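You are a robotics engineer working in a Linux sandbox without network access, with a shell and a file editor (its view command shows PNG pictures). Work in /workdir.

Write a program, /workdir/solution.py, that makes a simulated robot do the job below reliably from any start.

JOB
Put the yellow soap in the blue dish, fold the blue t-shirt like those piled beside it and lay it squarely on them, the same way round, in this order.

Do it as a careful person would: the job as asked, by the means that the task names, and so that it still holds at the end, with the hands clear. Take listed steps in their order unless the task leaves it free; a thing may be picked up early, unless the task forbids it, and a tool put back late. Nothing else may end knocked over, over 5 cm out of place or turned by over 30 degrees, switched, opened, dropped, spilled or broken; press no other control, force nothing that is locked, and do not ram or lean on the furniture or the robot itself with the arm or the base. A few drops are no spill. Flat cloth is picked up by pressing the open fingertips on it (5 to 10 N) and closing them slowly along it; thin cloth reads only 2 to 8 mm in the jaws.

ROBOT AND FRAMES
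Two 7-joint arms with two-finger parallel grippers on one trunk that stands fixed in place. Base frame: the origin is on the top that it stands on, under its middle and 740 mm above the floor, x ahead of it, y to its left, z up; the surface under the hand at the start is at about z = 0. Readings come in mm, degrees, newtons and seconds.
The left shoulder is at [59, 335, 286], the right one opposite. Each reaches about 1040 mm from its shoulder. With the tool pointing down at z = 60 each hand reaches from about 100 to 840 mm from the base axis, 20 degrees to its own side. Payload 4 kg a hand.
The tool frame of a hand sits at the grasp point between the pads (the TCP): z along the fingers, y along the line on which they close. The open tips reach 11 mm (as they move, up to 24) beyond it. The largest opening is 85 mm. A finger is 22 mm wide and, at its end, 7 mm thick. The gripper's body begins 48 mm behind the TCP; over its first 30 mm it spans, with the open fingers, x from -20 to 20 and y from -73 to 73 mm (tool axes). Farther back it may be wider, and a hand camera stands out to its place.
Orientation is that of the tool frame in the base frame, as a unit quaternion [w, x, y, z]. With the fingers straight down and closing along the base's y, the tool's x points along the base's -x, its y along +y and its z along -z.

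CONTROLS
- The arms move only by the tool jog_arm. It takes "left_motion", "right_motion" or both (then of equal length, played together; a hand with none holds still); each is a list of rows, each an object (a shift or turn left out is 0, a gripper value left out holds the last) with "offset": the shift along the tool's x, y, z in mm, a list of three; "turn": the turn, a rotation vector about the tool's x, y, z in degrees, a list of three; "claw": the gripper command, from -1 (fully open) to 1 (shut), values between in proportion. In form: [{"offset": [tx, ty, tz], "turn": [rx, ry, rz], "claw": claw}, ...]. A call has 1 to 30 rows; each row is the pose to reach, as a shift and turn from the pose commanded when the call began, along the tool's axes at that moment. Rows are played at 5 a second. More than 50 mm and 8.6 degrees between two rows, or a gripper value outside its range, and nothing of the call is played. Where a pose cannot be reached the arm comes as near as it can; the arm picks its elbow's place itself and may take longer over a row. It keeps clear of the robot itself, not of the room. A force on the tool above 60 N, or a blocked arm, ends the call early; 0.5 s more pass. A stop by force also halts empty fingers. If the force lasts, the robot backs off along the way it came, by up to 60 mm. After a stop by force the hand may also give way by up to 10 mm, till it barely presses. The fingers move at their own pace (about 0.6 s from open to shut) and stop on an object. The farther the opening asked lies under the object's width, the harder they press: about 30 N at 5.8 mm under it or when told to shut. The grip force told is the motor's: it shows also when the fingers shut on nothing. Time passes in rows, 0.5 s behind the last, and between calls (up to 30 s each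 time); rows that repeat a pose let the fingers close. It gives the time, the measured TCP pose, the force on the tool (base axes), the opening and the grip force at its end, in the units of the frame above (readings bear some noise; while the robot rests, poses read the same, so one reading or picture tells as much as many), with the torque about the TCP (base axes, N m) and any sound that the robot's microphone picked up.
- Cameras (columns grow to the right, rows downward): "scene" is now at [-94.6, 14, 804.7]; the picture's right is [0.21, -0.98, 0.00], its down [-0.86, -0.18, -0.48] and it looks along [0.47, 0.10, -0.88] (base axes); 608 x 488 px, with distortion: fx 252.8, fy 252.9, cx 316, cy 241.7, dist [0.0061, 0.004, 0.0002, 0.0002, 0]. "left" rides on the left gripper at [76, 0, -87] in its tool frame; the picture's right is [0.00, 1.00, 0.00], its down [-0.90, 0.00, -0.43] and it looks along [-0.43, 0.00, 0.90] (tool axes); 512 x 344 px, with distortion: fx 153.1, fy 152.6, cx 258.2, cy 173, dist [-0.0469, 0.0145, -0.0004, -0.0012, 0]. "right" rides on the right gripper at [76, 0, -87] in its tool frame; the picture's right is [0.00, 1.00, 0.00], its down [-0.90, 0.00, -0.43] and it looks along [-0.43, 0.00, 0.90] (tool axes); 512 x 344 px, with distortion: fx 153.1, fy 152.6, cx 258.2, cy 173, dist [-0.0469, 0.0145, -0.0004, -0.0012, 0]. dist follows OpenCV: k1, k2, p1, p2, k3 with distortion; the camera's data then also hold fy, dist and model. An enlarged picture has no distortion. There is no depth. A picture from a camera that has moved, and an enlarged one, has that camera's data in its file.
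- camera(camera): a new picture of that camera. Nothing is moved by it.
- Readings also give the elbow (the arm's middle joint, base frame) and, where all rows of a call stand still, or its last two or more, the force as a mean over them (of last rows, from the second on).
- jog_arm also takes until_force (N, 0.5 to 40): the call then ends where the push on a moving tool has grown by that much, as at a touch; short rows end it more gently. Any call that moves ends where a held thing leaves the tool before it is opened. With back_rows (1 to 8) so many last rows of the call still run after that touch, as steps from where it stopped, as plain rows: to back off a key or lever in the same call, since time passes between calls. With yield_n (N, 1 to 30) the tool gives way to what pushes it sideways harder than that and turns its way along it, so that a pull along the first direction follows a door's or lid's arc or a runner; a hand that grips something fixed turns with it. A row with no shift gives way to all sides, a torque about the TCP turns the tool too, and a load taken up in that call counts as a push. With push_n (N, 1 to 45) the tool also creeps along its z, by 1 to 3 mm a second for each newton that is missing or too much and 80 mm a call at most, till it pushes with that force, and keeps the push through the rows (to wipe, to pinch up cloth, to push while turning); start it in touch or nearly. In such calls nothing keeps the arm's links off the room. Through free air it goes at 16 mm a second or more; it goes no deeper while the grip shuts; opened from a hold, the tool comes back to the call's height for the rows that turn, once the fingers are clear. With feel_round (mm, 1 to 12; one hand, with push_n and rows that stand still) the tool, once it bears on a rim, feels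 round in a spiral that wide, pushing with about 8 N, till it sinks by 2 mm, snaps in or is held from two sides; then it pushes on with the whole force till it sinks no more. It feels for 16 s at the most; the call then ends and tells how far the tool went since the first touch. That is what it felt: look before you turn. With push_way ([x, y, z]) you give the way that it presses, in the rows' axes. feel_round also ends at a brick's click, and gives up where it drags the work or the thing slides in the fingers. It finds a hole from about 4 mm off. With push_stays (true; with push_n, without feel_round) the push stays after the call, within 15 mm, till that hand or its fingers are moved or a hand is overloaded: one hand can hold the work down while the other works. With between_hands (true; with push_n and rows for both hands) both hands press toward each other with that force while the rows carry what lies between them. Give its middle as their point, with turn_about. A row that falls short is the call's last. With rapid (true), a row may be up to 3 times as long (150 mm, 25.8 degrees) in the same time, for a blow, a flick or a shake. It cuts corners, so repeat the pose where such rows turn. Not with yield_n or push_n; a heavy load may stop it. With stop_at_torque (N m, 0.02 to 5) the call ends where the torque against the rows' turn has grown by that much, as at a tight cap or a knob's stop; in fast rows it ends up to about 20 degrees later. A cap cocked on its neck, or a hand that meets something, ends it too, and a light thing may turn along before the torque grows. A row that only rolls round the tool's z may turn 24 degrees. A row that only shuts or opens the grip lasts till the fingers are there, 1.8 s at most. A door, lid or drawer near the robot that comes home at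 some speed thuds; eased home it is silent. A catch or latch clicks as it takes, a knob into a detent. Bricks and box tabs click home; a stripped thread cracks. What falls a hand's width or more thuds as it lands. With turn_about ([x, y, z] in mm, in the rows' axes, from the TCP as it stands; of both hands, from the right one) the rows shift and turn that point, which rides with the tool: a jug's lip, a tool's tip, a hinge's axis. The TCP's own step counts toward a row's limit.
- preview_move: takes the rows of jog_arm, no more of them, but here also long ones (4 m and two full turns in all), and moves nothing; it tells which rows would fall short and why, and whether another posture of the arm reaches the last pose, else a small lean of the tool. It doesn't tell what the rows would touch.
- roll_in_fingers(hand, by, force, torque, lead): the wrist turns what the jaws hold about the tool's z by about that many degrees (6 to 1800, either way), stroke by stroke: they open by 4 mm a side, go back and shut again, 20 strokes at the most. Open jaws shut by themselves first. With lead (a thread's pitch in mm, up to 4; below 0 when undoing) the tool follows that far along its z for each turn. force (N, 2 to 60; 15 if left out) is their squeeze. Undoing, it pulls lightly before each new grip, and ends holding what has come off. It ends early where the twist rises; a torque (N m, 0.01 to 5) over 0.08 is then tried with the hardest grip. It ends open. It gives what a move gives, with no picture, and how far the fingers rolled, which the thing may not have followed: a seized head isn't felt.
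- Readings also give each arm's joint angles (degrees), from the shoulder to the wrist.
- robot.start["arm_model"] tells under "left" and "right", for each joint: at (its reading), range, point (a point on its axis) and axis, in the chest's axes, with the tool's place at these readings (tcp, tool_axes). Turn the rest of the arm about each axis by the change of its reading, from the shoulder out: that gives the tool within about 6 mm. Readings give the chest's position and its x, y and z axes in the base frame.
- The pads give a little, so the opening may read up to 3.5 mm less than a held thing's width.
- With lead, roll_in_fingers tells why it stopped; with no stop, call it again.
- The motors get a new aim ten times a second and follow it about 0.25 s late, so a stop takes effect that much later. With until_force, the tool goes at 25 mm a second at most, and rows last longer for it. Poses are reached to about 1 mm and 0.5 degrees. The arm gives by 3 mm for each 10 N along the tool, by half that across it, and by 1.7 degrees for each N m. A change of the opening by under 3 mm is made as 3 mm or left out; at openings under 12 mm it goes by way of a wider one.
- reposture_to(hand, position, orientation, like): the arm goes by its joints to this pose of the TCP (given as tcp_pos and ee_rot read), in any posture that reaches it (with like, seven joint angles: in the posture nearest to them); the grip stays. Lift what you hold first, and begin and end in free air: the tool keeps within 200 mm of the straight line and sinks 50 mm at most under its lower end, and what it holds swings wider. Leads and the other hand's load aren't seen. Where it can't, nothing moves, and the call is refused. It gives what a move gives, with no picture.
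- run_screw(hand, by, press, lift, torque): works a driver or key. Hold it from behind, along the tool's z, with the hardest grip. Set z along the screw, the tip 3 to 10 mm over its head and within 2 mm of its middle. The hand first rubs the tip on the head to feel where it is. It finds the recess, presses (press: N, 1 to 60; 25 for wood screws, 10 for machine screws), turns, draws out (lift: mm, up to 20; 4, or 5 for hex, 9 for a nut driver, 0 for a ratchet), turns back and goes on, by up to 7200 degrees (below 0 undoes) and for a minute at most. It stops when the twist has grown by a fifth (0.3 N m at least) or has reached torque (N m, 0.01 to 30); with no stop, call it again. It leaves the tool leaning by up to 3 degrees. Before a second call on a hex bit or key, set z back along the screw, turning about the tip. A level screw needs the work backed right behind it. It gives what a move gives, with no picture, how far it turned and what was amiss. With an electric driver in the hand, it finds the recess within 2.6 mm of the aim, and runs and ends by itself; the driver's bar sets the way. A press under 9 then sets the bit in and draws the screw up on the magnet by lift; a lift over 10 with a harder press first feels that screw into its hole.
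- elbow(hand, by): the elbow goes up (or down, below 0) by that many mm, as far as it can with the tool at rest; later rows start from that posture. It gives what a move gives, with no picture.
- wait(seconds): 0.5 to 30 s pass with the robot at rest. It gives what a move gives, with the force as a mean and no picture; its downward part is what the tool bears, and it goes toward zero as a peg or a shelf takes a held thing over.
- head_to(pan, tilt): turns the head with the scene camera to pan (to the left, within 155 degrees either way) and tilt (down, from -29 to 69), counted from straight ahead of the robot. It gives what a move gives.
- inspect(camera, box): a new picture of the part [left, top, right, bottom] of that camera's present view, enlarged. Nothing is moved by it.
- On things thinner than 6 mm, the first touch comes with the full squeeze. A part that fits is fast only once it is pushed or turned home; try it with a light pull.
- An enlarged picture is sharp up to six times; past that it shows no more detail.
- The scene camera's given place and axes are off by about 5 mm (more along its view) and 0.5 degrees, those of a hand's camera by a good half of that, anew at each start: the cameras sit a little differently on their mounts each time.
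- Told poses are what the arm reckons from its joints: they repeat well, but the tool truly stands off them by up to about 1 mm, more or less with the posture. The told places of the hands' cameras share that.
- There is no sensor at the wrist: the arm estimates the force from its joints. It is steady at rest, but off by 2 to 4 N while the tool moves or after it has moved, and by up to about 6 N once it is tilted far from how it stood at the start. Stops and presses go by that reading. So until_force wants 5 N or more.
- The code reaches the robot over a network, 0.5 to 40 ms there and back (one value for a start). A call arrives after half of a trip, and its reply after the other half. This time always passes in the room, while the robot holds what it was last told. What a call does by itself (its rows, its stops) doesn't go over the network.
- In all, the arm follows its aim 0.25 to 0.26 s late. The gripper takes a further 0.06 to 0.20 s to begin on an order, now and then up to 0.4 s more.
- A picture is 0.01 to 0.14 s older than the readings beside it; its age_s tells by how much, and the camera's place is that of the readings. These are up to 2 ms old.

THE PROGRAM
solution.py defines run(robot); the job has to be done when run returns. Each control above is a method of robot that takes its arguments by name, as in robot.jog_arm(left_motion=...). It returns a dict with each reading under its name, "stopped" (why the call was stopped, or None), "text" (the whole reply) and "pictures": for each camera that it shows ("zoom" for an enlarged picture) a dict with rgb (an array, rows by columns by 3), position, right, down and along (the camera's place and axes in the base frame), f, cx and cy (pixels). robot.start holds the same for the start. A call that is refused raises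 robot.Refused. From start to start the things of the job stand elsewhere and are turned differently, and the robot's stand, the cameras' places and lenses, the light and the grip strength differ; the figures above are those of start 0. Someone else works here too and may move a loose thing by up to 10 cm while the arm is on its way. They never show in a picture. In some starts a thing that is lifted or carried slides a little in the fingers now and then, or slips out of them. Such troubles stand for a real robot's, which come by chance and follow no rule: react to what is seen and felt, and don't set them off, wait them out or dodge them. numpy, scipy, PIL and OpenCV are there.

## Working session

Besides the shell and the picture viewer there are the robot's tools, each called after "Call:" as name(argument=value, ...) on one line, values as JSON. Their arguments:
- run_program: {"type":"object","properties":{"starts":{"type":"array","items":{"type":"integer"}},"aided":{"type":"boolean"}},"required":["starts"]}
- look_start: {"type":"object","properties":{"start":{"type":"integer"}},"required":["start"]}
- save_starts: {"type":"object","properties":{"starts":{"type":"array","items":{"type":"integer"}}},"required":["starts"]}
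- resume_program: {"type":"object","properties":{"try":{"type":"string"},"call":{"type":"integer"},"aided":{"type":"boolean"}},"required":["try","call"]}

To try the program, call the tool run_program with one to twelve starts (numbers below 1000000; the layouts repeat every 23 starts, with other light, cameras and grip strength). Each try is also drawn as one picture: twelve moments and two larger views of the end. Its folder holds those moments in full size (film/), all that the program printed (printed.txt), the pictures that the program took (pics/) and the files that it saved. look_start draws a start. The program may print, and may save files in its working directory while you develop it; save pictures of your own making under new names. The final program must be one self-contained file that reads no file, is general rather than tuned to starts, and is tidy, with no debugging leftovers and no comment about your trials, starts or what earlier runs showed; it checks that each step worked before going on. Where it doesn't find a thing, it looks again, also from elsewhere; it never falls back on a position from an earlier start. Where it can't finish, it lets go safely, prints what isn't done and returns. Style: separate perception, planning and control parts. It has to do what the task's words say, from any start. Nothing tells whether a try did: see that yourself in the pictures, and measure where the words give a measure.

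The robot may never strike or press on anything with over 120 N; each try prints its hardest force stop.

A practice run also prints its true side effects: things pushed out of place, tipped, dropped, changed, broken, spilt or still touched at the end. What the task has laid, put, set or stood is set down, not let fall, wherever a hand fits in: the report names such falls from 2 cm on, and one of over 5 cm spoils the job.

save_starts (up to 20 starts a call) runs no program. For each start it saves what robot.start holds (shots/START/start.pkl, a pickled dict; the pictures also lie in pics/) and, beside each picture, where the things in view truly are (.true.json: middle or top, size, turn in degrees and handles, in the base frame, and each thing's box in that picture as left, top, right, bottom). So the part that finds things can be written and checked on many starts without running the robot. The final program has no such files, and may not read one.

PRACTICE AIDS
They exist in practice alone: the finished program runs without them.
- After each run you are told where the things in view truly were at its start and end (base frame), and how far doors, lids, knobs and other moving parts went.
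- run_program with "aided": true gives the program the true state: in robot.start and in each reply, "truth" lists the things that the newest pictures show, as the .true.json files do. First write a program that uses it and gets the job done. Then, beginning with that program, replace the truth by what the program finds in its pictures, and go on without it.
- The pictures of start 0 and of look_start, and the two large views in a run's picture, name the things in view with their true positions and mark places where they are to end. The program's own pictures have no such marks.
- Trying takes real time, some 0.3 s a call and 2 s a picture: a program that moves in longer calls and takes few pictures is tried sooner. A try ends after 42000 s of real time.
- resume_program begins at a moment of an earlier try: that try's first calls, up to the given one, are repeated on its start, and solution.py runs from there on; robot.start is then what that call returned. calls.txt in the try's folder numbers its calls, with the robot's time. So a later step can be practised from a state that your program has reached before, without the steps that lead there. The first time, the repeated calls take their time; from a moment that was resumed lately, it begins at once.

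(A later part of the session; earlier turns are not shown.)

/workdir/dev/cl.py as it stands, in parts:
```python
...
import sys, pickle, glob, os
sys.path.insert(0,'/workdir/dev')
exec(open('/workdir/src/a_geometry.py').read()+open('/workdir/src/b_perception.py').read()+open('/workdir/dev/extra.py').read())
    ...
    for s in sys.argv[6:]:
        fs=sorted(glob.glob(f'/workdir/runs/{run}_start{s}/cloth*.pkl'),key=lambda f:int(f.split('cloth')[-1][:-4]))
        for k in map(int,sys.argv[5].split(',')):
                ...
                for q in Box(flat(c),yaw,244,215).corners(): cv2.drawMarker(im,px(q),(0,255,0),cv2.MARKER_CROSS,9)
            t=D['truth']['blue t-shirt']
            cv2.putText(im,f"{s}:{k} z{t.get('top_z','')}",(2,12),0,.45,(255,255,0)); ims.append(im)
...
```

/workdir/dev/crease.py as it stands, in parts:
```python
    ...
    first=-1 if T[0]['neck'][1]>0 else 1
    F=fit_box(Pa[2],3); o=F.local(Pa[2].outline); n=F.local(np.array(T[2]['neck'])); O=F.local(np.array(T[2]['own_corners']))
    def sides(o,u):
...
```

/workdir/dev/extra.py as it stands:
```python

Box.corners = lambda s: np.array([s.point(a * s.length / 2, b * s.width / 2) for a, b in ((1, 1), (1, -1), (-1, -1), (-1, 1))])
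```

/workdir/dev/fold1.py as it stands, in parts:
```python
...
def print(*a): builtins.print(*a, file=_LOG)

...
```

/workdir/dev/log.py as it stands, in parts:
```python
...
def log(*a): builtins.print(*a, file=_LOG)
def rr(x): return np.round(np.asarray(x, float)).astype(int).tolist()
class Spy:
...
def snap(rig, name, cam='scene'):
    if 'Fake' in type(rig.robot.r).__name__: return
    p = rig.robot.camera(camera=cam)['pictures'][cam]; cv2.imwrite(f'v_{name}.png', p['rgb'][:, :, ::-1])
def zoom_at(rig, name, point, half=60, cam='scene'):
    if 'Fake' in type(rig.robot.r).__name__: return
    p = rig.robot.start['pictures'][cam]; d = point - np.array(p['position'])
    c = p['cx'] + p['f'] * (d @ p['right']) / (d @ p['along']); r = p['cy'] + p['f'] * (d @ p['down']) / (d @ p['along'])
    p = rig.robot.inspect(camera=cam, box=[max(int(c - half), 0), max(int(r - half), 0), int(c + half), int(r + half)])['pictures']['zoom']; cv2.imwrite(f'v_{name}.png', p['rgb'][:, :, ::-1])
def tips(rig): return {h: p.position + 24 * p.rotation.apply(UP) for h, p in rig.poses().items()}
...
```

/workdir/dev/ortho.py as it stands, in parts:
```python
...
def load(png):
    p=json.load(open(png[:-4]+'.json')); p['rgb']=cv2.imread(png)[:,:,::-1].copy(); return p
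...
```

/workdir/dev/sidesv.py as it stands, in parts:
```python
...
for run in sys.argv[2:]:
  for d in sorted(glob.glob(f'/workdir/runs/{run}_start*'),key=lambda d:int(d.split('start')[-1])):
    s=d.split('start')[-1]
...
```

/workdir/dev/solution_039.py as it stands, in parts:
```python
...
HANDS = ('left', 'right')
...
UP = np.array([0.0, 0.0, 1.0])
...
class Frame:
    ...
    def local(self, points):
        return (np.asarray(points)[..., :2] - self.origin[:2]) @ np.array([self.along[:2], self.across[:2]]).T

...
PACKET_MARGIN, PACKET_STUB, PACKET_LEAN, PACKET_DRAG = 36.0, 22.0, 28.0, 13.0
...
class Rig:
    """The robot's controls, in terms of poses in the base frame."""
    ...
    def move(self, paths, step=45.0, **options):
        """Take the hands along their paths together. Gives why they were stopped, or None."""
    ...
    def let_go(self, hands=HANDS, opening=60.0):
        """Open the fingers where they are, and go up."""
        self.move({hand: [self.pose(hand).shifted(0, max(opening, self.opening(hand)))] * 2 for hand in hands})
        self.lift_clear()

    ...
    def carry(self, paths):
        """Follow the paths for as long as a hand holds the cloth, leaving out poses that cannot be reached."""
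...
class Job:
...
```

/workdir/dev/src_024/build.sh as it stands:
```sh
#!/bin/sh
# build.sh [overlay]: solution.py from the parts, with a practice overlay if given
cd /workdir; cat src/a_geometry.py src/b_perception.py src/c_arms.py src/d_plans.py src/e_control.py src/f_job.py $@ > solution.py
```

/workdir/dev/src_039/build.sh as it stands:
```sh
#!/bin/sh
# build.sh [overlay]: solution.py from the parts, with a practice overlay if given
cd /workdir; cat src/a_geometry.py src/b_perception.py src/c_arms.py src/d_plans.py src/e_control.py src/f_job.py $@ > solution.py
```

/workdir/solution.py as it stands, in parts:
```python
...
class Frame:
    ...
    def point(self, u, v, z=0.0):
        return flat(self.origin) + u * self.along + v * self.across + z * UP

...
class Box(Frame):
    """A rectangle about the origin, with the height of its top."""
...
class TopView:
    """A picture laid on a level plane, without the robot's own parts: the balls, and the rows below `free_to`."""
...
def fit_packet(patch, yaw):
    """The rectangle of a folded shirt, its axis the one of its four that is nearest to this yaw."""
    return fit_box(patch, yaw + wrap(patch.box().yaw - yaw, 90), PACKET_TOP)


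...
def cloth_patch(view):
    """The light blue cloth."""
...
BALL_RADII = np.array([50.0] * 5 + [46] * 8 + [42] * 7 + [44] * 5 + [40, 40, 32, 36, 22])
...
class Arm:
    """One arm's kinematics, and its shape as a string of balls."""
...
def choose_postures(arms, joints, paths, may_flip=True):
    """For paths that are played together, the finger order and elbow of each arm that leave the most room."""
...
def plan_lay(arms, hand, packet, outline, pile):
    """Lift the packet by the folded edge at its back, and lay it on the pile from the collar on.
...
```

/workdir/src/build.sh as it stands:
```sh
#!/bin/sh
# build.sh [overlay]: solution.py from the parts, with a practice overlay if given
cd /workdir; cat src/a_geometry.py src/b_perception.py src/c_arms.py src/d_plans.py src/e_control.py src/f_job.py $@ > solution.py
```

```bash
cd /workdir; for r in 012 013 014 015 016 017 019 020 021 022 023 027 029 039; do f=$(ls runs/${r}_start*/solution.py | head -1); echo $r $(grep -hE '^(PACKET_MARGIN|HEM_MARGIN|PACKET_STUB|GRIP_MARGIN)' $f | head -2 | cut -c1-110) '|' $(sed -n '/^def plan_lay/,/^def /p' $f | grep -E ' v = ' | head -1); done
python - <<'EOF'
import sys,glob,pickle
sys.path.insert(0,'/workdir/dev')
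from cl import *
for run in '012 013 014 015 016 017 019 020 021 022 023 027 029'.split():
    A=[]
    for d in sorted(glob.glob(f'/workdir/runs/{run}_start*')):
        fs=sorted(glob.glob(d+'/cloth*.pkl'),key=lambda f:int(f.split('cloth')[-1][:-4]))
        try: D=[pickle.load(open(f,'rb')) for f in fs]
        except Exception: continue
        k=[i for i,x in enumerate(D) if x['height']>40]
        if not k: continue
        k=k[0]
        try:
            g=[np.linalg.norm(np.subtract(*D[j]['truth']['blue t-shirt']['own_corners'][:2])[:2]) for j in (k-1,k)]
            sl=[np.linalg.norm(np.subtract(*D[j]['truth']['blue t-shirt']['own_corners'][2:])[:2]) for j in (k-1,k)]
            w=fit_packet(cloth_patch(TopView(D[k-1]['picture'],D[k-1]['balls'],D[k-1]['height'])),0).width
        except Exception as e: continue
        A.append([w,*g,*sl])
    if A: A=np.array(A); print(run,len(A),'width, hem gap before/after, sleeves before/after',A.mean(0).round(),A.std(0).round())
EOF
```

```text
012 PACKET_MARGIN, PACKET_STUB, PACKET_LEAN, PACKET_PITCH, PACKET_DRAG = 36.0, 30.0, 28.0, 30.0, 12.0 | v = SIDE[hand] NOTES.md __pycache__ dev pics runs shots solution.py src start0 (packet.width / 2 - PACKET_MARGIN)
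013 PACKET_MARGIN, PACKET_STUB, PACKET_LEAN, PACKET_DRAG = 36.0, 22.0, 28.0, 16.0 | v = SIDE[hand] NOTES.md __pycache__ dev pics runs shots solution.py src start0 (packet.width / 2 - PACKET_MARGIN)
014 PACKET_MARGIN, PACKET_STUB, PACKET_LEAN, PACKET_DRAG = 36.0, 22.0, 28.0, 16.0 | v = SIDE[hand] NOTES.md __pycache__ dev pics runs shots solution.py src start0 (packet.width / 2 - PACKET_MARGIN)
015 PACKET_MARGIN, PACKET_STUB, PACKET_LEAN, PACKET_DRAG = 36.0, 22.0, 28.0, 16.0 | v = SIDE[hand] NOTES.md __pycache__ dev pics runs shots solution.py src start0 (packet.width / 2 - PACKET_MARGIN)
016 PACKET_MARGIN, PACKET_STUB, PACKET_LEAN, PACKET_DRAG = 36.0, 22.0, 28.0, 16.0 | v = SIDE[hand] NOTES.md __pycache__ dev pics runs shots solution.py src start0 (packet.width / 2 - PACKET_MARGIN)
017 PACKET_MARGIN, PACKET_STUB, PACKET_LEAN, PACKET_DRAG = 36.0, 22.0, 28.0, 4.0 | v = SIDE[hand] NOTES.md __pycache__ dev pics runs shots solution.py src start0 (packet.width / 2 - PACKET_MARGIN)
019 HEM_MARGIN, HEM_DRAG, HANDS_APART = 30.0, 60.0, 142.0 PACKET_MARGIN, PACKET_STUB, PACKET_LEAN, PACKET_DRAG = 36.0, 22.0, 28.0, 4.0 | v = SIDE[hand] NOTES.md __pycache__ dev pics runs shots solution.py src start0 (packet.width / 2 - PACKET_MARGIN)
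020 HEM_MARGIN, HEM_DRAG, HANDS_APART = 30.0, 60.0, 142.0 PACKET_MARGIN, PACKET_STUB, PACKET_LEAN, PACKET_DRAG = 36.0, 22.0, 28.0, 4.0 | v = SIDE[hand] NOTES.md __pycache__ dev pics runs shots solution.py src start0 (packet.width / 2 - PACKET_MARGIN)
021 HEM_MARGIN, HEM_DRAG, HANDS_APART = 30.0, 60.0, 142.0 PACKET_MARGIN, PACKET_STUB, PACKET_LEAN, PACKET_DRAG = 36.0, 22.0, 28.0, 4.0 | v = SIDE[hand] NOTES.md __pycache__ dev pics runs shots solution.py src start0 (packet.width / 2 - PACKET_MARGIN)
022 HEM_MARGIN, COLLAR_ROOM, HANDS_APART = 30.0, 128.0, 142.0 PACKET_MARGIN, PACKET_STUB, PACKET_LEAN, PACKET_DRAG = 36.0, 22.0, 28.0, 4.0 | v = SIDE[hand] NOTES.md __pycache__ dev pics runs shots solution.py src start0 (packet.width / 2 - PACKET_MARGIN)
023 HEM_MARGIN, COLLAR_ROOM, HANDS_APART = 30.0, 128.0, 142.0 PACKET_MARGIN, PACKET_STUB, PACKET_LEAN, PACKET_DRAG = 36.0, 22.0, 28.0, 4.0 | v = SIDE[hand] NOTES.md __pycache__ dev pics runs shots solution.py src start0 (packet.width / 2 - PACKET_MARGIN)
027 HEM_MARGIN, COLLAR_ROOM, HANDS_APART = 30.0, 128.0, 142.0 PACKET_MARGIN, PACKET_STUB, PACKET_LEAN, PACKET_DRAG = 36.0, 22.0, 28.0, 4.0 | v = SIDE[hand] NOTES.md __pycache__ dev pics runs shots solution.py src start0 (packet.width / 2 - PACKET_MARGIN)
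029 HEM_MARGIN, COLLAR_ROOM, HANDS_APART = 30.0, 128.0, 142.0 PACKET_MARGIN, PACKET_STUB, PACKET_LEAN, PACKET_DRAG = 36.0, 22.0, 28.0, 4.0 | v = SIDE[hand] NOTES.md __pycache__ dev pics runs shots solution.py src start0 (packet.width / 2 - PACKET_MARGIN)
039 HEM_MARGIN, COLLAR_ROOM, HANDS_APART = 30.0, 128.0, 142.0 PACKET_MARGIN, PACKET_STUB, PACKET_LEAN, PACKET_DRAG = 36.0, 22.0, 28.0, 13.0 | v = SIDE[hand] NOTES.md __pycache__ dev pics runs shots solution.py src start0 (packet.width / 2 - PACKET_MARGIN)
012 10 width, hem gap before/after, sleeves before/after [206.  85. 157. 105.  61.] [12. 26. 47. 19. 41.]
013 12 width, hem gap before/after, sleeves before/after [200.  69. 149.  91.  69.] [14. 26. 43. 18. 21.]
016 11 width, hem gap before/after, sleeves before/after [212.  74. 149.  91.  64.] [ 3.  5. 21.  8. 11.]
017 10 width, hem gap before/after, sleeves before/after [210.  76. 157.  97.  59.] [ 8.  8. 22. 13. 24.]
019 12 width, hem gap before/after, sleeves before/after [201.  56. 112. 103.  82.] [ 5. 13. 18. 14. 18.]
020 12 width, hem gap before/after, sleeves before/after [206.  56. 129. 102.  70.] [ 6.  8. 15. 11. 22.]
021 12 width, hem gap before/after, sleeves before/after [206.  59. 127.  98.  70.] [ 4.  7. 17. 11. 15.]
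022 12 width, hem gap before/after, sleeves before/after [199.  49. 119. 109.  83.] [ 6.  7. 17. 15. 26.]
023 12 width, hem gap before/after, sleeves before/after [201.  55. 125. 102.  81.] [ 3.  6. 14.  8. 17.]
027 12 width, hem gap before/after, sleeves before/after [197.  51. 119. 129. 106.] [ 4.  9. 20. 11. 14.]
029 12 width, hem gap before/after, sleeves before/after [195.  44. 104. 116.  90.] [ 4.  7. 18. 10. 13.]
```

```bash
cd /workdir; cat dev/layroom.py; cat dev/fake3.py | head -60; ls shots | sort -n | tr '\n' ' '
```

```text
"""layroom.py FILE: room for the lay on the piles of all recent runs"""
import sys, glob, pickle, os
sys.path.insert(0,'/workdir/dev')
import chk2, importlib.util, numpy as np
spec=importlib.util.spec_from_file_location('sol',sys.argv[1]); m=importlib.util.module_from_spec(spec); sys.modules['sol']=m; spec.loader.exec_module(m)
if not os.path.exists('/tmp/piles.pkl'):
    P={}
    for run in ('030','031'):
        for d in sorted(glob.glob(f'/workdir/runs/{run}_start*')):
            s=int(d.split('start')[-1]); b=chk2.last_views(run,s)[1].box; P[s]=(b.origin,b.yaw)
    pickle.dump(P,open('/tmp/piles.pkl','wb'))
P=pickle.load(open('/tmp/piles.pkl','rb'))
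st=pickle.load(open('/workdir/shots/0/start.pkl','rb')); arms={h:m.Arm(st,h) for h in m.HANDS}; J={h:arms[h].at for h in m.HANDS}
packet=m.Box(np.array([442.,100,0]),-3,238,195,20); c=[packet.point(a*119,b*97) for a,b in ((1,1),(1,-1),(-1,-1),(-1,1))]
outline=np.concatenate([np.linspace(a,b,80) for a,b in zip(c,c[1:]+c[:1])])[:,:2]; out=[]
for s,(o,yaw) in P.items():
    pile=m.Box(o,yaw,232,208,41); paths={h:m.plan_lay(arms,h,packet,outline,pile) for h in m.HANDS}
    b,r=m.choose_postures(arms,J,{h:p.outline() for h,p in paths.items()})
    p=paths['right'].carry[11]; w=p.rotation.apply(m.UP); pl=paths['left'].carry[11].rotation.apply(m.UP)
    out.append(f"{s}:{r:.0f}(R {np.degrees(np.arcsin(w@pile.across)):.0f}/{np.degrees(np.arcsin(-w@pile.along)):.0f} L {np.degrees(np.arcsin(pl@pile.across)):.0f}/{np.degrees(np.arcsin(-pl@pile.along)):.0f})")
print(*out,sep='  ')
"""fake2 + drawn pictures + a polygon for the cloth: runs the whole program offline"""
import sys, time, importlib.util, numpy as np, cv2, json, traceback
sys.path.insert(0,'/workdir/dev')
from fake2 import Fake, G, Rot
class Fake3(Fake):
    def __init__(s,n,m):
        super().__init__(n); s.m=m; T={t['name']:t for t in s.start['truth']}; s.T=T
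        B=lambda t,off,l,w,top: m.Box(m.flat(t['centre']),t['yaw']+off,l,w,top)
        s.pile=B(T['folded red t-shirt'],-90,232,208,41); s.soap=B(T['yellow soap'],90,75,45,30); s.dish=B(T['blue dish'],0,120,90,22)
        s.F=m.Frame(np.array([78.,54-100*(n%23==7),0]),4)
        half=[(0,0),(-5,45),(-18,70),(10,182),(96,277),(205,222),(190,182),(483,182)]
        s.poly=np.array(half+[(u,-v) for u,v in half[::-1]],float); s.z=3; s.stage=0; s.held=0
    def camera(s,camera):
        m=s.m
        if camera=='scene':
            p={k:np.array(v) for k,v in s.start['pictures']['scene'].items() if k in ('position','right','down','along')}; p.update(f=153.,fy=153.,cx=258.,cy=173.,dist=[0]*5)
            s.ns=s.__dict__.get('ns',0)+1
            if s.ns==2: piv=s.F.point(445,0); s.F=m.Frame(piv+m.turn(m.UP,2).apply(s.F.origin-piv)+50*s.F.along,s.F.yaw+2)
        else:
            x,X,_,_=s.A[camera].forward(s.q[camera])
            p=dict(position=x+X@[76,0,-87],right=X@[0,1,0],down=X@m.unit([-.9,0,-.43]),along=X@m.unit([-.43,0,.9]),f=153.,fy=153.,cx=258.,cy=173.,dist=[0]*5)
        im=np.zeros((344,512,3),np.uint8); im[:]=(160,105,60)
        def draw(P,z,c):
            P=np.array(P,float); P=np.concatenate([np.linspace(a,b,20) for a,b in zip(P,np.roll(P,-1,0))]); P[:,2]=z; d=P-p['position']; dz=np.maximum(d@p['along'],5)
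            uv=np.c_[258+153*(d@p['right'])/dz,173+153*(d@p['down'])/dz]; cv2.fillPoly(im,[np.round(uv*16).astype(np.int32)],c,cv2.LINE_AA,4)
        draw(s.dish.corners(),18,(70,120,160)); draw(s.pile.corners(),31,(220,110,100))
        draw([s.pile.point(55+45*np.cos(a),45*np.sin(a)) for a in np.linspace(0,6.2,20)],41,(240,210,150))
        draw(s.soap.corners(),26,(230,205,140)); draw([s.F.point(u,v) for u,v in s.poly],s.z,(150,185,205))
        if s.z>50: draw([s.pile.point(55+45*np.cos(a),45*np.sin(a)) for a in np.linspace(0,6.2,20)],55,(240,210,150))
        p['rgb']=im; r=s.rep(); r['pictures']={camera:p}; return r
    def jog_arm(s,**kw):
        m=s.m; w0=dict(s.w); r=super().jog_arm(**kw)
        for h in s.A:
            if h+'_motion' not in kw: continue
            P=np.array(r[h+'_tcp_pos'])
            if 'until_force' in kw and s.w[h]==0 and s.pile.outside(P)<0 and P[2]<66:
                s.q[h],_=s.A[h].solve(s.q[h],G['Pose'](np.array([P[0],P[1],65.3]),Rot.from_matrix(s.A[h].forward(s.q[h])[1]))); r=s.rep(); r['stopped']='touch'
            elif s.w[h]==0 and w0[h]>0 and P[2]<60: s.held=45 if s.soap.outside(P)<0 else 4; r=s.rep()
            elif s.w[h]>0 and s.held==45:
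                s.held=0; s.soap=m.Box(m.flat(P),s.dish.yaw,75,45,30); r=s.rep()
        return r
def load():
    spec=importlib.util.spec_from_file_location('sol','/workdir/solution.py'); m=importlib.util.module_from_spec(spec); sys.modules['sol']=m; spec.loader.exec_module(m); exec(open('/workdir/dev/extra.py').read(),vars(m)); return m
def hook(m,f):
    def after(name,fn):
        o=getattr(m,name)
        def w(*a,**k):
            f.pending=lambda: fn(*a,**k); return o(*a,**k)
        setattr(m,name,w)
    def side(hc,cuff,crease,sd,drag):
        lim=sd*f.F.local(crease.origin)[1]; f.F.origin=f.F.origin+0.7*drag; f.poly[:,1]=sd*np.minimum(sd*f.poly[:,1],lim); f.z=6
    def hem(*a): f.poly[:,0]=np.minimum(f.poly[:,0],222); f.z=12
    def trn(packet,goal,angle,*a):
        f.poly=f.F.local(np.array([f.F.point(u,v) for u,v in f.poly]))-f.F.local(packet.origin); f.F=m.Frame(goal,f.F.yaw+angle)
    def lay(arms,hand,packet,outline,pile,*a): f.F=m.Frame(pile.origin,pile.yaw); f.z=53
    after('plan_side_fold',side); after('plan_hem_fold',hem); after('plan_turn',trn); after('plan_lay',lay)
    for name in ('put_cloth','slide_cloth'):
        def mk(o):
            def w(*a,**k):
                r=o(*a,**k); f.pending(); f.pending=lambda:None; f.marks.append(round(f.t)); return r
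0 1 2 3 4 5 6 7 8 9 10 11 12 13 14 15 16 17 18 19 36 63 65 69 73 74 97 106 109 120 132 143 
```

```bash
cd /workdir; for mg in 36 24 48 58; do sed "s/PACKET_LEAN, PACKET_DRAG = 36.0/PACKET_LEAN, PACKET_DRAG = $mg.0/" dev/solution_039.py > /tmp/s$mg.py; echo "== $mg"; python dev/layroom.py /tmp/s$mg.py | sed 's/ L [^)]*)/)/g'; done
```

```text
== 36
200:31(R 26/56)  201:34(R 36/6)  202:34(R 36/25)  203:34(R 36/18)  204:32(R 26/59)  205:28(R 22/59)  206:34(R 24/51)  207:32(R 30/54)  208:34(R 36/28)  209:34(R 34/26)  210:29(R 30/31)  211:34(R 30/40)  212:45(R 30/-2)  213:34(R 28/30)  214:32(R 22/44)  215:34(R 34/13)  216:34(R 28/36)  217:34(R 30/53)  218:34(R 34/26)  219:29(R 28/38)  220:33(R 28/43)  221:31(R 38/43)  222:32(R 34/29)  223:31(R 26/54)
== 24
200:35(R 22/62)  201:36(R 34/7)  202:35(R 36/30)  203:37(R 36/19)  204:30(R 26/59)  205:36(R 20/62)  206:33(R 22/56)  207:27(R 28/57)  208:36(R 36/36)  209:38(R 30/29)  210:37(R 28/33)  211:39(R 26/45)  212:46(R 28/-2)  213:36(R 26/34)  214:34(R 20/48)  215:38(R 32/15)  216:35(R 26/42)  217:36(R 28/57)  218:37(R 32/30)  219:43(R 26/42)  220:34(R 26/42)  221:32(R 38/48)  222:39(R 32/31)  223:34(R 22/62)
== 48
200:11(R 28/44)  201:40(R 36/5)  202:30(R 38/23)  203:41(R 36/13)  204:7(R 28/57)  205:9(R 26/47)  206:21(R 26/45)  207:11(R 32/53)  208:20(R 38/25)  209:11(R 36/25)  210:11(R 32/30)  211:11(R 32/35)  212:43(R 32/0)  213:11(R 30/27)  214:16(R 24/38)  215:40(R 34/10)  216:11(R 30/29)  217:11(R 32/45)  218:29(R 34/21)  219:11(R 30/37)  220:11(R 30/42)  221:30(R 40/43)  222:11(R 36/28)  223:11(R 28/43)
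== 58
200:3(R 30/37)  201:39(R 38/5)  202:29(R 38/19)  203:39(R 38/13)  204:-2(R 30/51)  205:-9(R 28/43)  206:21(R 28/39)  207:-9(R 34/51)  208:19(R 38/22)  209:-9(R 36/25)  210:-9(R 34/29)  211:2(R 34/34)  212:39(R 32/-2)  213:-9(R 32/27)  214:16(R 26/34)  215:39(R 36/10)  216:14(R 32/27)  217:1(R 34/37)  218:26(R 36/19)  219:-9(R 32/36)  220:-9(R 32/41)  221:26(R 42/40)  222:-9(R 38/29)  223:3(R 30/37)
```

```bash
cd /workdir; md5sum solution.py dev/solution_039.py
cat > dev/layroom2.py <<'EOF'
"""layroom2.py FILE starts: what limits the room in the lay"""
import sys, pickle, importlib.util, numpy as np
spec=importlib.util.spec_from_file_location('sol',sys.argv[1]); m=importlib.util.module_from_spec(spec); sys.modules['sol']=m; spec.loader.exec_module(m)
P=pickle.load(open('/tmp/piles.pkl','rb'))
st=pickle.load(open('/workdir/shots/0/start.pkl','rb')); arms={h:m.Arm(st,h) for h in m.HANDS}; J={h:arms[h].at for h in m.HANDS}
packet=m.Box(np.array([442.,100,0]),-3,238,195,20); c=[packet.point(a*119,b*97) for a,b in ((1,1),(1,-1),(-1,-1),(-1,1))]
outline=np.concatenate([np.linspace(a,b,80) for a,b in zip(c,c[1:]+c[:1])])[:,:2]
for s in map(int,sys.argv[2:]):
    o,yaw=P[s]; pile=m.Box(o,yaw,232,208,41); paths={h:m.plan_lay(arms,h,packet,outline,pile) for h in m.HANDS}
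    b,r=m.choose_postures(arms,J,{h:p.outline() for h,p in paths.items()})
    L,R=b['left'].balls,b['right'].balls; d=np.linalg.norm(L[:,:,None]-R[:,None],axis=-1)-m.BALL_RADII[:,None]-m.BALL_RADII
    k,i,j=np.unravel_index(d.argmin(),d.shape)
    cams={h:round(float(b[h].path[0].rotation.apply([1,0,0])[1]),1) for h in m.HANDS}
    print(s,round(yaw),'room',round(r),'own',round(b['left'].room),round(b['right'].room),'gap',round(d.min()),'at row',k,'of',len(L),'balls',i,j,'camera y',cams, np.round(b['left'].path[k].position))
EOF
for mg in 36 48 58; do echo == $mg; python dev/layroom2.py /tmp/s$mg.py 200 204 205 209 212 216 220 222; done
```

```text
61bda1872c78b4026f533b48ea2b79f8  solution.py
61bda1872c78b4026f533b48ea2b79f8  dev/solution_039.py
== 36
200 -6 room 31 own 61 87 gap 31 at row 37 of 49 balls 24 27 camera y {'left': 1.0, 'right': 0.9} [180. 585. 228.]
204 -1 room 32 own 61 86 gap 32 at row 39 of 51 balls 24 27 camera y {'left': 1.0, 'right': 0.9} [156. 582. 228.]
205 -10 room 28 own 61 76 gap 28 at row 37 of 49 balls 24 27 camera y {'left': 1.0, 'right': 0.9} [170. 594. 228.]
209 -14 room 34 own 61 80 gap 34 at row 3 of 44 balls 24 27 camera y {'left': 1.0, 'right': 0.9} [336. 167.  31.]
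212 31 room 45 own 61 50 gap 45 at row 29 of 43 balls 5 25 camera y {'left': 1.0, 'right': -0.9} [103. 530. 300.]
216 -4 room 34 own 61 87 gap 34 at row 3 of 46 balls 24 27 camera y {'left': 1.0, 'right': 0.9} [336. 167.  31.]
220 -32 room 33 own 42 73 gap 33 at row 33 of 44 balls 7 21 camera y {'left': 1.0, 'right': 0.9} [275. 620. 191.]
222 -21 room 32 own 61 70 gap 32 at row 33 of 45 balls 7 21 camera y {'left': 1.0, 'right': 0.9} [243. 637. 228.]
== 48
200 -6 room 11 own 59 87 gap 11 at row 3 of 47 balls 24 27 camera y {'left': 1.0, 'right': 0.9} [336. 155.  31.]
204 -1 room 7 own 59 86 gap 7 at row 39 of 51 balls 24 27 camera y {'left': 1.0, 'right': 0.9} [156. 570. 228.]
205 -10 room 9 own 59 77 gap 9 at row 35 of 47 balls 24 27 camera y {'left': 1.0, 'right': 0.9} [167. 583. 228.]
209 -14 room 11 own 59 80 gap 11 at row 3 of 44 balls 24 27 camera y {'left': 1.0, 'right': 0.9} [336. 155.  31.]
212 31 room 43 own 59 50 gap 43 at row 29 of 43 balls 5 25 camera y {'left': 1.0, 'right': -0.9} [110. 520. 300.]
216 -4 room 11 own 59 87 gap 11 at row 3 of 44 balls 24 27 camera y {'left': 1.0, 'right': 0.9} [336. 155.  31.]
220 -32 room 11 own 59 72 gap 11 at row 3 of 44 balls 24 27 camera y {'left': 1.0, 'right': 0.9} [336. 155.  31.]
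222 -21 room 11 own 59 70 gap 11 at row 3 of 44 balls 24 27 camera y {'left': 1.0, 'right': 0.9} [336. 155.  31.]
== 58
200 -6 room 3 own 57 12 gap 3 at row 23 of 45 balls 5 27 camera y {'left': 1.0, 'right': -0.9} [ 98. 572. 329.]
204 -1 room -2 own 57 8 gap -2 at row 32 of 49 balls 4 27 camera y {'left': 1.0, 'right': -0.9} [ 75. 562. 300.]
205 -10 room -9 own 57 78 gap -9 at row 3 of 47 balls 24 27 camera y {'left': 1.0, 'right': 0.9} [335. 145.  31.]
209 -14 room -9 own 57 84 gap -9 at row 3 of 44 balls 24 27 camera y {'left': 1.0, 'right': 0.9} [335. 145.  31.]
212 31 room 39 own 57 50 gap 39 at row 3 of 43 balls 25 26 camera y {'left': 1.0, 'right': -0.9} [335. 145.  31.]
216 -4 room 14 own 57 17 gap 14 at row 30 of 45 balls 5 27 camera y {'left': 1.0, 'right': -0.9} [121. 564. 300.]
220 -32 room -9 own 57 68 gap -9 at row 3 of 44 balls 24 27 camera y {'left': 1.0, 'right': 0.9} [335. 145.  31.]
222 -21 room -9 own 57 80 gap -9 at row 3 of 44 balls 24 27 camera y {'left': 1.0, 'right': 0.9} [335. 145.  31.]
```

```bash
cd /workdir; sed "s/PACKET_LEAN, PACKET_DRAG = 36.0, 22.0, 28.0/PACKET_LEAN, PACKET_DRAG = 56.0, 22.0, 36.0/" dev/solution_039.py > /tmp/s56.py; python dev/layroom.py /tmp/s56.py | sed 's/ L [^)]*)/)/g'
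cat > dev/o_v11.py <<'EOF'

TABLE = {}
for ks, v in (((69, 12, 63), (24., 28.)), ((36, 73, 74, 10, 8), (47., 28.)), ((65, 0, 2, 16), (56., 36.))):
    for k in ks: TABLE[k] = dict(PACKET_MARGIN=v[0], PACKET_LEAN=v[1])
def which(robot):
    for s in TABLE:
        st = pickle.load(open(f'/workdir/shots/{s}/start.pkl', 'rb'))
        if np.allclose(st['pictures']['scene']['position'], robot.start['pictures']['scene']['position'], atol=0.3) and np.allclose(st['left_tcp_pos'], robot.start['left_tcp_pos'], atol=1): return s
V = {}
_init = Job.__init__
def init(self, robot): _init(self, robot); V['job'] = self
Job.__init__ = init
def state(rig, name):
    if 'Fake' in type(rig.robot.r).__name__: return
    T = tips(rig); F = V['job'].pile
    zoom_at(rig, name, (T['left'] + T['right']) / 2 - 110 * UP, 70); snap(rig, name + 'R', 'right')
    t = TRUTH.get('blue t-shirt'); L = lambda q: rr([*F.local(np.array(q)), q[2]])
    if t and 'neck' in t: log('STATE', name, 'tips', *[L(T[h]) for h in HANDS], 'centre', L(t['centre']), 'neck', L(t['neck']), 'own', *map(L, t['own_corners']), 'top', t['top_z'])
def put_cloth(self, paths):
    stage = self.stage(paths, 'carry')
    if len(stage.get('left', [])) > 15:
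        self.carry({h: p[:-9] for h, p in stage.items()}); state(self, 'hang')
        self.carry({h: p[-8:] for h, p in stage.items()})
    else:
        self.carry(stage)
    if any(map(self.holds_cloth, paths)):
        self.move(self.stage(paths, 'release'), 25.0)
    else:
        self.let_go(paths)
Rig.put_cloth = put_cloth
_run = run
def run(robot):
    s = which(robot); v = TABLE.get(s, {}); globals().update(v); log('START', s); log('VARIANT', *v.values())
    try: _run(Spy(robot))
    except Exception: log(traceback.format_exc())
EOF
src/build.sh dev/log.py dev/o_v11.py; mkdir -p /tmp/f; cd /tmp/f; for n in 0 10; do timeout 500 python /workdir/dev/fake3.py $n 2>&1 | tail -3; grep -E 'VARIANT|Trace|Error' log.txt; done
```

```text
200:11(R 30/39)  201:34(R 38/5)  202:29(R 38/20)  203:34(R 38/13)  204:12(R 30/53)  205:10(R 28/44)  206:24(R 28/41)  207:14(R 32/53)  208:19(R 38/23)  209:14(R 36/24)  210:12(R 34/29)  211:12(R 34/34)  212:34(R 36/0)  213:8(R 32/27)  214:19(R 26/35)  215:34(R 36/10)  216:14(R 32/27)  217:14(R 34/38)  218:26(R 36/19)  219:11(R 32/36)  220:12(R 32/41)  221:27(R 40/38)  222:14(R 38/29)  223:8(R 30/37)
0 time 319 [118, 156, 197, 236, 297] calls 106 repostures 32 cpu 13 back (-77, 13) wide (700, 99) low (200, 93) ['call 53 gap 10 limit 38', 'call 54 gap 10 limit 46']
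VARIANT 56.0 36.0
10 time 312 [112, 149, 190, 229, 290] calls 104 repostures 30 cpu 11 back (-64, 85) wide (701, 97) low (219, 91) ['call 51 gap 11 limit 38', 'call 52 gap 12 limit 46']
VARIANT 47.0 28.0
```

Call:
run_program(starts=[69,12,63,36,73,74,10,8,65,0,2,16], aided=true)

```text
start 69: the program ran to its end; ended at 361 s after 126 calls; force stops 0; side effects: none; picture: runs/040_start69/film.png
truly, at the start (base frame, mm): yellow soap middle [492.0, 411.0, 15.0], turned 65.0 degrees; stain soap dish top [495.0, 570.0, 4.0], turned 90.0 degrees; blue t-shirt middle [301.0, 69.0, 2.0], its own corners (two of the hem, then the upper outer ends) [[547.0, 269.0, 2.0], [573.0, -94.0, 3.0], [193.0, -213.0, 3.0], [155.0, 334.0, 3.0]], the middle of its top edge [78.0, 54.0, 2.0], 100% lying open; blue dish middle [495.0, 570.0, 11.0], turned 90.0 degrees; folded red t-shirt middle [199.0, 526.0, 31.0], turned 95.0 degrees; folded white t-shirt middle [197.0, 531.0, 10.0], turned 92.0 degrees
truly, at the end (base frame, mm): yellow soap middle [495.0, 570.0, 19.0], turned -180.0 degrees; stain soap dish top [495.0, 570.0, 4.0], turned 90.0 degrees; blue t-shirt middle [207.0, 529.0, 57.0], its own corners (two of the hem, then the upper outer ends) [[97.0, 460.0, 58.0], [119.0, 576.0, 59.0], [161.0, 482.0, 64.0], [154.0, 577.0, 70.0]], the middle of its top edge [95.0, 522.0, 43.0], 25% lying open; blue dish middle [495.0, 570.0, 11.0], turned 90.0 degrees; folded red t-shirt middle [199.0, 526.0, 31.0], turned 95.0 degrees; folded white t-shirt middle [197.0, 531.0, 10.0], turned 92.0 degrees

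start 12: the program ran to its end; ended at 349 s after 124 calls; force stops 0; side effects: none; picture: runs/040_start12/film.png
truly, at the start (base frame, mm): yellow soap middle [507.0, 430.0, 15.0], turned 118.0 degrees; stain soap dish top [495.0, 570.0, 4.0], turned 90.0 degrees; blue t-shirt middle [301.0, 69.0, 2.0], its own corners (two of the hem, then the upper outer ends) [[547.0, 269.0, 2.0], [573.0, -94.0, 3.0], [193.0, -213.0, 3.0], [155.0, 334.0, 3.0]], the middle of its top edge [78.0, 54.0, 2.0], 100% lying open; blue dish middle [495.0, 570.0, 11.0], turned 90.0 degrees; folded red t-shirt middle [243.0, 542.0, 31.0], turned 67.0 degrees; folded white t-shirt middle [248.0, 545.0, 10.0], turned 65.0 degrees
truly, at the end (base frame, mm): yellow soap middle [494.0, 568.0, 19.0], turned -180.0 degrees; stain soap dish top [495.0, 570.0, 4.0], turned 90.0 degrees; blue t-shirt middle [244.0, 542.0, 55.0], its own corners (two of the hem, then the upper outer ends) [[119.0, 517.0, 47.0], [188.0, 634.0, 47.0], [179.0, 519.0, 64.0], [204.0, 612.0, 52.0]], the middle of its top edge [129.0, 598.0, 33.0], 29% lying open; folded red t-shirt middle [243.0, 542.0, 31.0], turned 67.0 degrees; blue dish middle [495.0, 570.0, 11.0], turned 90.0 degrees; folded white t-shirt middle [248.0, 545.0, 10.0], turned 65.0 degrees

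start 63: the program ran to its end; ended at 361 s after 125 calls; force stops 0; side effects: none; picture: runs/040_start63/film.png
truly, at the start (base frame, mm): yellow soap middle [522.0, 422.0, 15.0], turned 103.0 degrees; stain soap dish top [495.0, 570.0, 4.0], turned 90.0 degrees; blue t-shirt middle [301.0, 69.0, 2.0], its own corners (two of the hem, then the upper outer ends) [[547.0, 269.0, 2.0], [573.0, -94.0, 3.0], [193.0, -213.0, 3.0], [155.0, 334.0, 3.0]], the middle of its top edge [78.0, 54.0, 2.0], 100% lying open; blue dish middle [495.0, 570.0, 11.0], turned 90.0 degrees; folded red t-shirt middle [247.0, 552.0, 31.0], turned 113.0 degrees; folded white t-shirt middle [244.0, 558.0, 10.0], turned 111.0 degrees
truly, at the end (base frame, mm): yellow soap middle [496.0, 567.0, 19.0], turned 180.0 degrees; stain soap dish top [495.0, 570.0, 4.0], turned 90.0 degrees; blue t-shirt middle [252.0, 553.0, 55.0], its own corners (two of the hem, then the upper outer ends) [[185.0, 443.0, 45.0], [140.0, 570.0, 46.0], [224.0, 491.0, 62.0], [171.0, 565.0, 56.0]], the middle of its top edge [124.0, 524.0, 39.0], 29% lying open; folded red t-shirt middle [247.0, 552.0, 31.0], turned 113.0 degrees; blue dish middle [495.0, 570.0, 11.0], turned 90.0 degrees; folded white t-shirt middle [244.0, 558.0, 10.0], turned 111.0 degrees

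start 36: the program ran to its end; ended at 350 s after 124 calls; force stops 0; side effects: none; picture: runs/040_start36/film.png
truly, at the start (base frame, mm): yellow soap middle [497.0, 340.0, 15.0], turned 123.0 degrees; stain soap dish top [495.0, 570.0, 4.0], turned 90.0 degrees; blue t-shirt middle [301.0, 69.0, 2.0], its own corners (two of the hem, then the upper outer ends) [[547.0, 270.0, 2.0], [573.0, -94.0, 3.0], [194.0, -213.0, 3.0], [155.0, 334.0, 3.0]], the middle of its top edge [78.0, 54.0, 2.0], 100% lying open; folded red t-shirt middle [252.0, 561.0, 31.0], turned 60.0 degrees; blue dish middle [495.0, 570.0, 11.0], turned 90.0 degrees; folded white t-shirt middle [258.0, 563.0, 10.0], turned 57.0 degrees
truly, at the end (base frame, mm): yellow soap middle [491.0, 569.0, 19.0], turned -180.0 degrees; stain soap dish top [493.0, 570.0, 4.0], turned 90.0 degrees; blue t-shirt middle [253.0, 558.0, 54.0], its own corners (two of the hem, then the upper outer ends) [[114.0, 553.0, 43.0], [195.0, 653.0, 50.0], [197.0, 548.0, 62.0], [220.0, 620.0, 49.0]], the middle of its top edge [145.0, 622.0, 37.0], 29% lying open; folded red t-shirt middle [252.0, 561.0, 31.0], turned 60.0 degrees; blue dish middle [493.0, 570.0, 11.0], turned 90.0 degrees; folded white t-shirt middle [258.0, 563.0, 10.0], turned 57.0 degrees

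start 73: the program ran to its end; ended at 349 s after 125 calls; force stops 0; side effects: none; picture: runs/040_start73/film.png
truly, at the start (base frame, mm): yellow soap middle [401.0, 341.0, 15.0], turned 95.0 degrees; stain soap dish top [495.0, 570.0, 4.0], turned 90.0 degrees; blue t-shirt middle [301.0, 69.0, 2.0], its own corners (two of the hem, then the upper outer ends) [[547.0, 270.0, 2.0], [573.0, -94.0, 3.0], [194.0, -213.0, 3.0], [155.0, 334.0, 3.0]], the middle of its top edge [78.0, 54.0, 2.0], 100% lying open; blue dish middle [495.0, 570.0, 11.0], turned 90.0 degrees; folded red t-shirt middle [231.0, 537.0, 31.0], turned 82.0 degrees; folded white t-shirt middle [234.0, 552.0, 10.0], turned 79.0 degrees
truly, at the end (base frame, mm): yellow soap middle [493.0, 571.0, 19.0], turned -180.0 degrees; stain soap dish top [494.0, 570.0, 4.0], turned 90.0 degrees; blue t-shirt middle [238.0, 536.0, 55.0], its own corners (two of the hem, then the upper outer ends) [[117.0, 496.0, 60.0], [143.0, 596.0, 47.0], [190.0, 498.0, 63.0], [193.0, 585.0, 56.0]], the middle of its top edge [115.0, 553.0, 43.0], 26% lying open; folded red t-shirt middle [231.0, 537.0, 31.0], turned 82.0 degrees; blue dish middle [494.0, 570.0, 11.0], turned 90.0 degrees; folded white t-shirt middle [234.0, 552.0, 10.0], turned 79.0 degrees

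start 74: the program ran to its end; ended at 360 s after 127 calls; force stops 0; side effects: none; picture: runs/040_start74/film.png
truly, at the start (base frame, mm): yellow soap middle [496.0, 413.0, 15.0], turned 75.0 degrees; stain soap dish top [495.0, 570.0, 4.0], turned 90.0 degrees; blue t-shirt middle [301.0, 69.0, 2.0], its own corners (two of the hem, then the upper outer ends) [[547.0, 270.0, 2.0], [573.0, -94.0, 3.0], [194.0, -213.0, 3.0], [155.0, 334.0, 3.0]], the middle of its top edge [78.0, 54.0, 2.0], 100% lying open; blue dish middle [495.0, 570.0, 11.0], turned 90.0 degrees; folded red t-shirt middle [248.0, 542.0, 31.0], turned 122.0 degrees; folded white t-shirt middle [246.0, 550.0, 10.0], turned 119.0 degrees
truly, at the end (base frame, mm): yellow soap middle [496.0, 568.0, 19.0], turned -180.0 degrees; stain soap dish top [495.0, 570.0, 4.0], turned 90.0 degrees; blue t-shirt middle [257.0, 547.0, 55.0], its own corners (two of the hem, then the upper outer ends) [[202.0, 442.0, 43.0], [159.0, 538.0, 46.0], [235.0, 486.0, 67.0], [196.0, 569.0, 53.0]], the middle of its top edge [139.0, 484.0, 38.0], 28% lying open; folded red t-shirt middle [248.0, 542.0, 31.0], turned 122.0 degrees; blue dish middle [495.0, 570.0, 11.0], turned 90.0 degrees; folded white t-shirt middle [246.0, 550.0, 10.0], turned 119.0 degrees

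start 10: the program ran to its end; ended at 361 s after 124 calls; force stops 0; side effects: none; picture: runs/040_start10/film.png
truly, at the start (base frame, mm): yellow soap middle [436.0, 415.0, 15.0], turned 83.0 degrees; stain soap dish top [495.0, 570.0, 4.0], turned 90.0 degrees; blue t-shirt middle [301.0, 69.0, 2.0], its own corners (two of the hem, then the upper outer ends) [[547.0, 270.0, 2.0], [573.0, -94.0, 3.0], [194.0, -213.0, 3.0], [155.0, 334.0, 3.0]], the middle of its top edge [78.0, 54.0, 2.0], 100% lying open; blue dish middle [495.0, 570.0, 11.0], turned 90.0 degrees; folded red t-shirt middle [210.0, 531.0, 31.0], turned 91.0 degrees; folded white t-shirt middle [212.0, 539.0, 10.0], turned 88.0 degrees
truly, at the end (base frame, mm): yellow soap middle [494.0, 571.0, 19.0], turned -180.0 degrees; stain soap dish top [494.0, 570.0, 4.0], turned 90.0 degrees; blue t-shirt middle [216.0, 533.0, 57.0], its own corners (two of the hem, then the upper outer ends) [[127.0, 494.0, 55.0], [138.0, 579.0, 46.0], [161.0, 487.0, 76.0], [172.0, 584.0, 63.0]], the middle of its top edge [86.0, 552.0, 41.0], 26% lying open; blue dish middle [494.0, 570.0, 11.0], turned 90.0 degrees; folded red t-shirt middle [210.0, 531.0, 31.0], turned 91.0 degrees; folded white t-shirt middle [212.0, 539.0, 10.0], turned 88.0 degrees

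start 8: the program ran to its end; ended at 357 s after 124 calls; force stops 0; side effects: none; picture: runs/040_start8/film.png
truly, at the start (base frame, mm): yellow soap middle [451.0, 337.0, 15.0], turned 118.0 degrees; stain soap dish top [495.0, 570.0, 4.0], turned 90.0 degrees; blue t-shirt middle [301.0, 69.0, 2.0], its own corners (two of the hem, then the upper outer ends) [[547.0, 269.0, 2.0], [573.0, -94.0, 3.0], [193.0, -213.0, 3.0], [155.0, 334.0, 3.0]], the middle of its top edge [78.0, 54.0, 2.0], 100% lying open; folded red t-shirt middle [261.0, 531.0, 31.0], turned 104.0 degrees; blue dish middle [495.0, 570.0, 11.0], turned 90.0 degrees; folded white t-shirt middle [259.0, 533.0, 10.0], turned 101.0 degrees
truly, at the end (base frame, mm): yellow soap middle [494.0, 570.0, 19.0], turned -180.0 degrees; stain soap dish top [494.0, 570.0, 4.0], turned 90.0 degrees; blue t-shirt middle [268.0, 535.0, 54.0], its own corners (two of the hem, then the upper outer ends) [[159.0, 456.0, 49.0], [136.0, 560.0, 52.0], [248.0, 461.0, 56.0], [214.0, 589.0, 51.0]], the middle of its top edge [145.0, 516.0, 47.0], 26% lying open; folded red t-shirt middle [261.0, 531.0, 31.0], turned 104.0 degrees; folded white t-shirt middle [259.0, 533.0, 10.0], turned 101.0 degrees; blue dish middle [494.0, 570.0, 11.0], turned 90.0 degrees

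start 65: the program ran to its end; ended at 359 s after 126 calls; force stops 0; side effects: none; picture: runs/040_start65/film.png
truly, at the start (base frame, mm): yellow soap middle [530.0, 360.0, 15.0], turned 65.0 degrees; stain soap dish top [495.0, 570.0, 4.0], turned 90.0 degrees; blue t-shirt middle [301.0, 69.0, 2.0], its own corners (two of the hem, then the upper outer ends) [[547.0, 270.0, 2.0], [573.0, -94.0, 3.0], [194.0, -213.0, 3.0], [155.0, 334.0, 3.0]], the middle of its top edge [78.0, 54.0, 2.0], 100% lying open; blue dish middle [495.0, 570.0, 11.0], turned 90.0 degrees; folded red t-shirt middle [248.0, 544.0, 31.0], turned 105.0 degrees; folded white t-shirt middle [246.0, 546.0, 10.0], turned 103.0 degrees
truly, at the end (base frame, mm): yellow soap middle [496.0, 568.0, 19.0], turned -180.0 degrees; stain soap dish top [495.0, 570.0, 4.0], turned 90.0 degrees; blue t-shirt middle [252.0, 550.0, 57.0], its own corners (two of the hem, then the upper outer ends) [[156.0, 485.0, 44.0], [171.0, 552.0, 46.0], [218.0, 496.0, 71.0], [198.0, 616.0, 59.0]], the middle of its top edge [125.0, 518.0, 35.0], 25% lying open; folded red t-shirt middle [248.0, 544.0, 31.0], turned 105.0 degrees; blue dish middle [495.0, 570.0, 11.0], turned 90.0 degrees; folded white t-shirt middle [246.0, 546.0, 10.0], turned 103.0 degrees

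start 0: the program ran to its end; ended at 379 s after 126 calls; force stops 0; side effects: none; picture: runs/040_start0/film.png
truly, at the start (base frame, mm): yellow soap middle [492.0, 411.0, 15.0], turned 65.0 degrees; stain soap dish top [495.0, 570.0, 4.0], turned 90.0 degrees; blue t-shirt middle [301.0, 69.0, 2.0], its own corners (two of the hem, then the upper outer ends) [[547.0, 269.0, 2.0], [573.0, -94.0, 3.0], [193.0, -213.0, 3.0], [155.0, 334.0, 3.0]], the middle of its top edge [78.0, 54.0, 2.0], 100% lying open; blue dish middle [495.0, 570.0, 11.0], turned 90.0 degrees; folded red t-shirt middle [199.0, 526.0, 31.0], turned 95.0 degrees; folded white t-shirt middle [197.0, 531.0, 10.0], turned 92.0 degrees
truly, at the end (base frame, mm): yellow soap middle [494.0, 569.0, 19.0], turned -180.0 degrees; stain soap dish top [494.0, 570.0, 4.0], turned 90.0 degrees; blue t-shirt middle [198.0, 528.0, 56.0], its own corners (two of the hem, then the upper outer ends) [[94.0, 462.0, 48.0], [109.0, 572.0, 49.0], [175.0, 471.0, 61.0], [147.0, 568.0, 56.0]], the middle of its top edge [74.0, 523.0, 34.0], 26% lying open; blue dish middle [494.0, 570.0, 11.0], turned 90.0 degrees; folded red t-shirt middle [199.0, 526.0, 31.0], turned 94.0 degrees; folded white t-shirt middle [198.0, 531.0, 10.0], turned 92.0 degrees

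start 2: the program ran to its end; ended at 384 s after 127 calls; force stops 0; side effects: none; picture: runs/040_start2/film.png
truly, at the start (base frame, mm): yellow soap middle [479.0, 376.0, 15.0], turned 100.0 degrees; stain soap dish top [495.0, 570.0, 4.0], turned 90.0 degrees; blue t-shirt middle [301.0, 69.0, 2.0], its own corners (two of the hem, then the upper outer ends) [[547.0, 269.0, 2.0], [573.0, -94.0, 3.0], [193.0, -213.0, 3.0], [155.0, 334.0, 3.0]], the middle of its top edge [78.0, 54.0, 2.0], 100% lying open; blue dish middle [495.0, 570.0, 11.0], turned 90.0 degrees; folded red t-shirt middle [266.0, 541.0, 31.0], turned 76.0 degrees; folded white t-shirt middle [270.0, 552.0, 10.0], turned 73.0 degrees
truly, at the end (base frame, mm): yellow soap middle [495.0, 569.0, 19.0], turned 180.0 degrees; stain soap dish top [495.0, 570.0, 4.0], turned 90.0 degrees; blue t-shirt middle [277.0, 543.0, 55.0], its own corners (two of the hem, then the upper outer ends) [[160.0, 529.0, 64.0], [181.0, 610.0, 47.0], [225.0, 509.0, 57.0], [248.0, 610.0, 52.0]], the middle of its top edge [160.0, 577.0, 45.0], 26% lying open; folded red t-shirt middle [266.0, 541.0, 31.0], turned 76.0 degrees; folded white t-shirt middle [270.0, 552.0, 10.0], turned 73.0 degrees; blue dish middle [495.0, 570.0, 11.0], turned 90.0 degrees

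start 16: the program ran to its end; ended at 372 s after 127 calls; force stops 0; side effects: none; picture: runs/040_start16/film.png
truly, at the start (base frame, mm): yellow soap middle [478.0, 393.0, 15.0], turned 86.0 degrees; stain soap dish top [495.0, 570.0, 4.0], turned 90.0 degrees; blue t-shirt middle [301.0, 69.0, 2.0], its own corners (two of the hem, then the upper outer ends) [[547.0, 269.0, 2.0], [573.0, -94.0, 3.0], [193.0, -213.0, 3.0], [155.0, 334.0, 3.0]], the middle of its top edge [78.0, 54.0, 2.0], 100% lying open; blue dish middle [495.0, 570.0, 11.0], turned 90.0 degrees; folded red t-shirt middle [227.0, 518.0, 31.0], turned 84.0 degrees; folded white t-shirt middle [230.0, 531.0, 10.0], turned 81.0 degrees
truly, at the end (base frame, mm): yellow soap middle [495.0, 567.0, 19.0], turned -180.0 degrees; stain soap dish top [495.0, 570.0, 4.0], turned 90.0 degrees; blue t-shirt middle [234.0, 513.0, 56.0], its own corners (two of the hem, then the upper outer ends) [[136.0, 473.0, 63.0], [153.0, 587.0, 52.0], [179.0, 477.0, 65.0], [198.0, 558.0, 61.0]], the middle of its top edge [112.0, 509.0, 44.0], 26% lying open; folded red t-shirt middle [227.0, 518.0, 31.0], turned 84.0 degrees; blue dish middle [495.0, 570.0, 11.0], turned 90.0 degrees; folded white t-shirt middle [230.0, 531.0, 10.0], turned 81.0 degrees
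```

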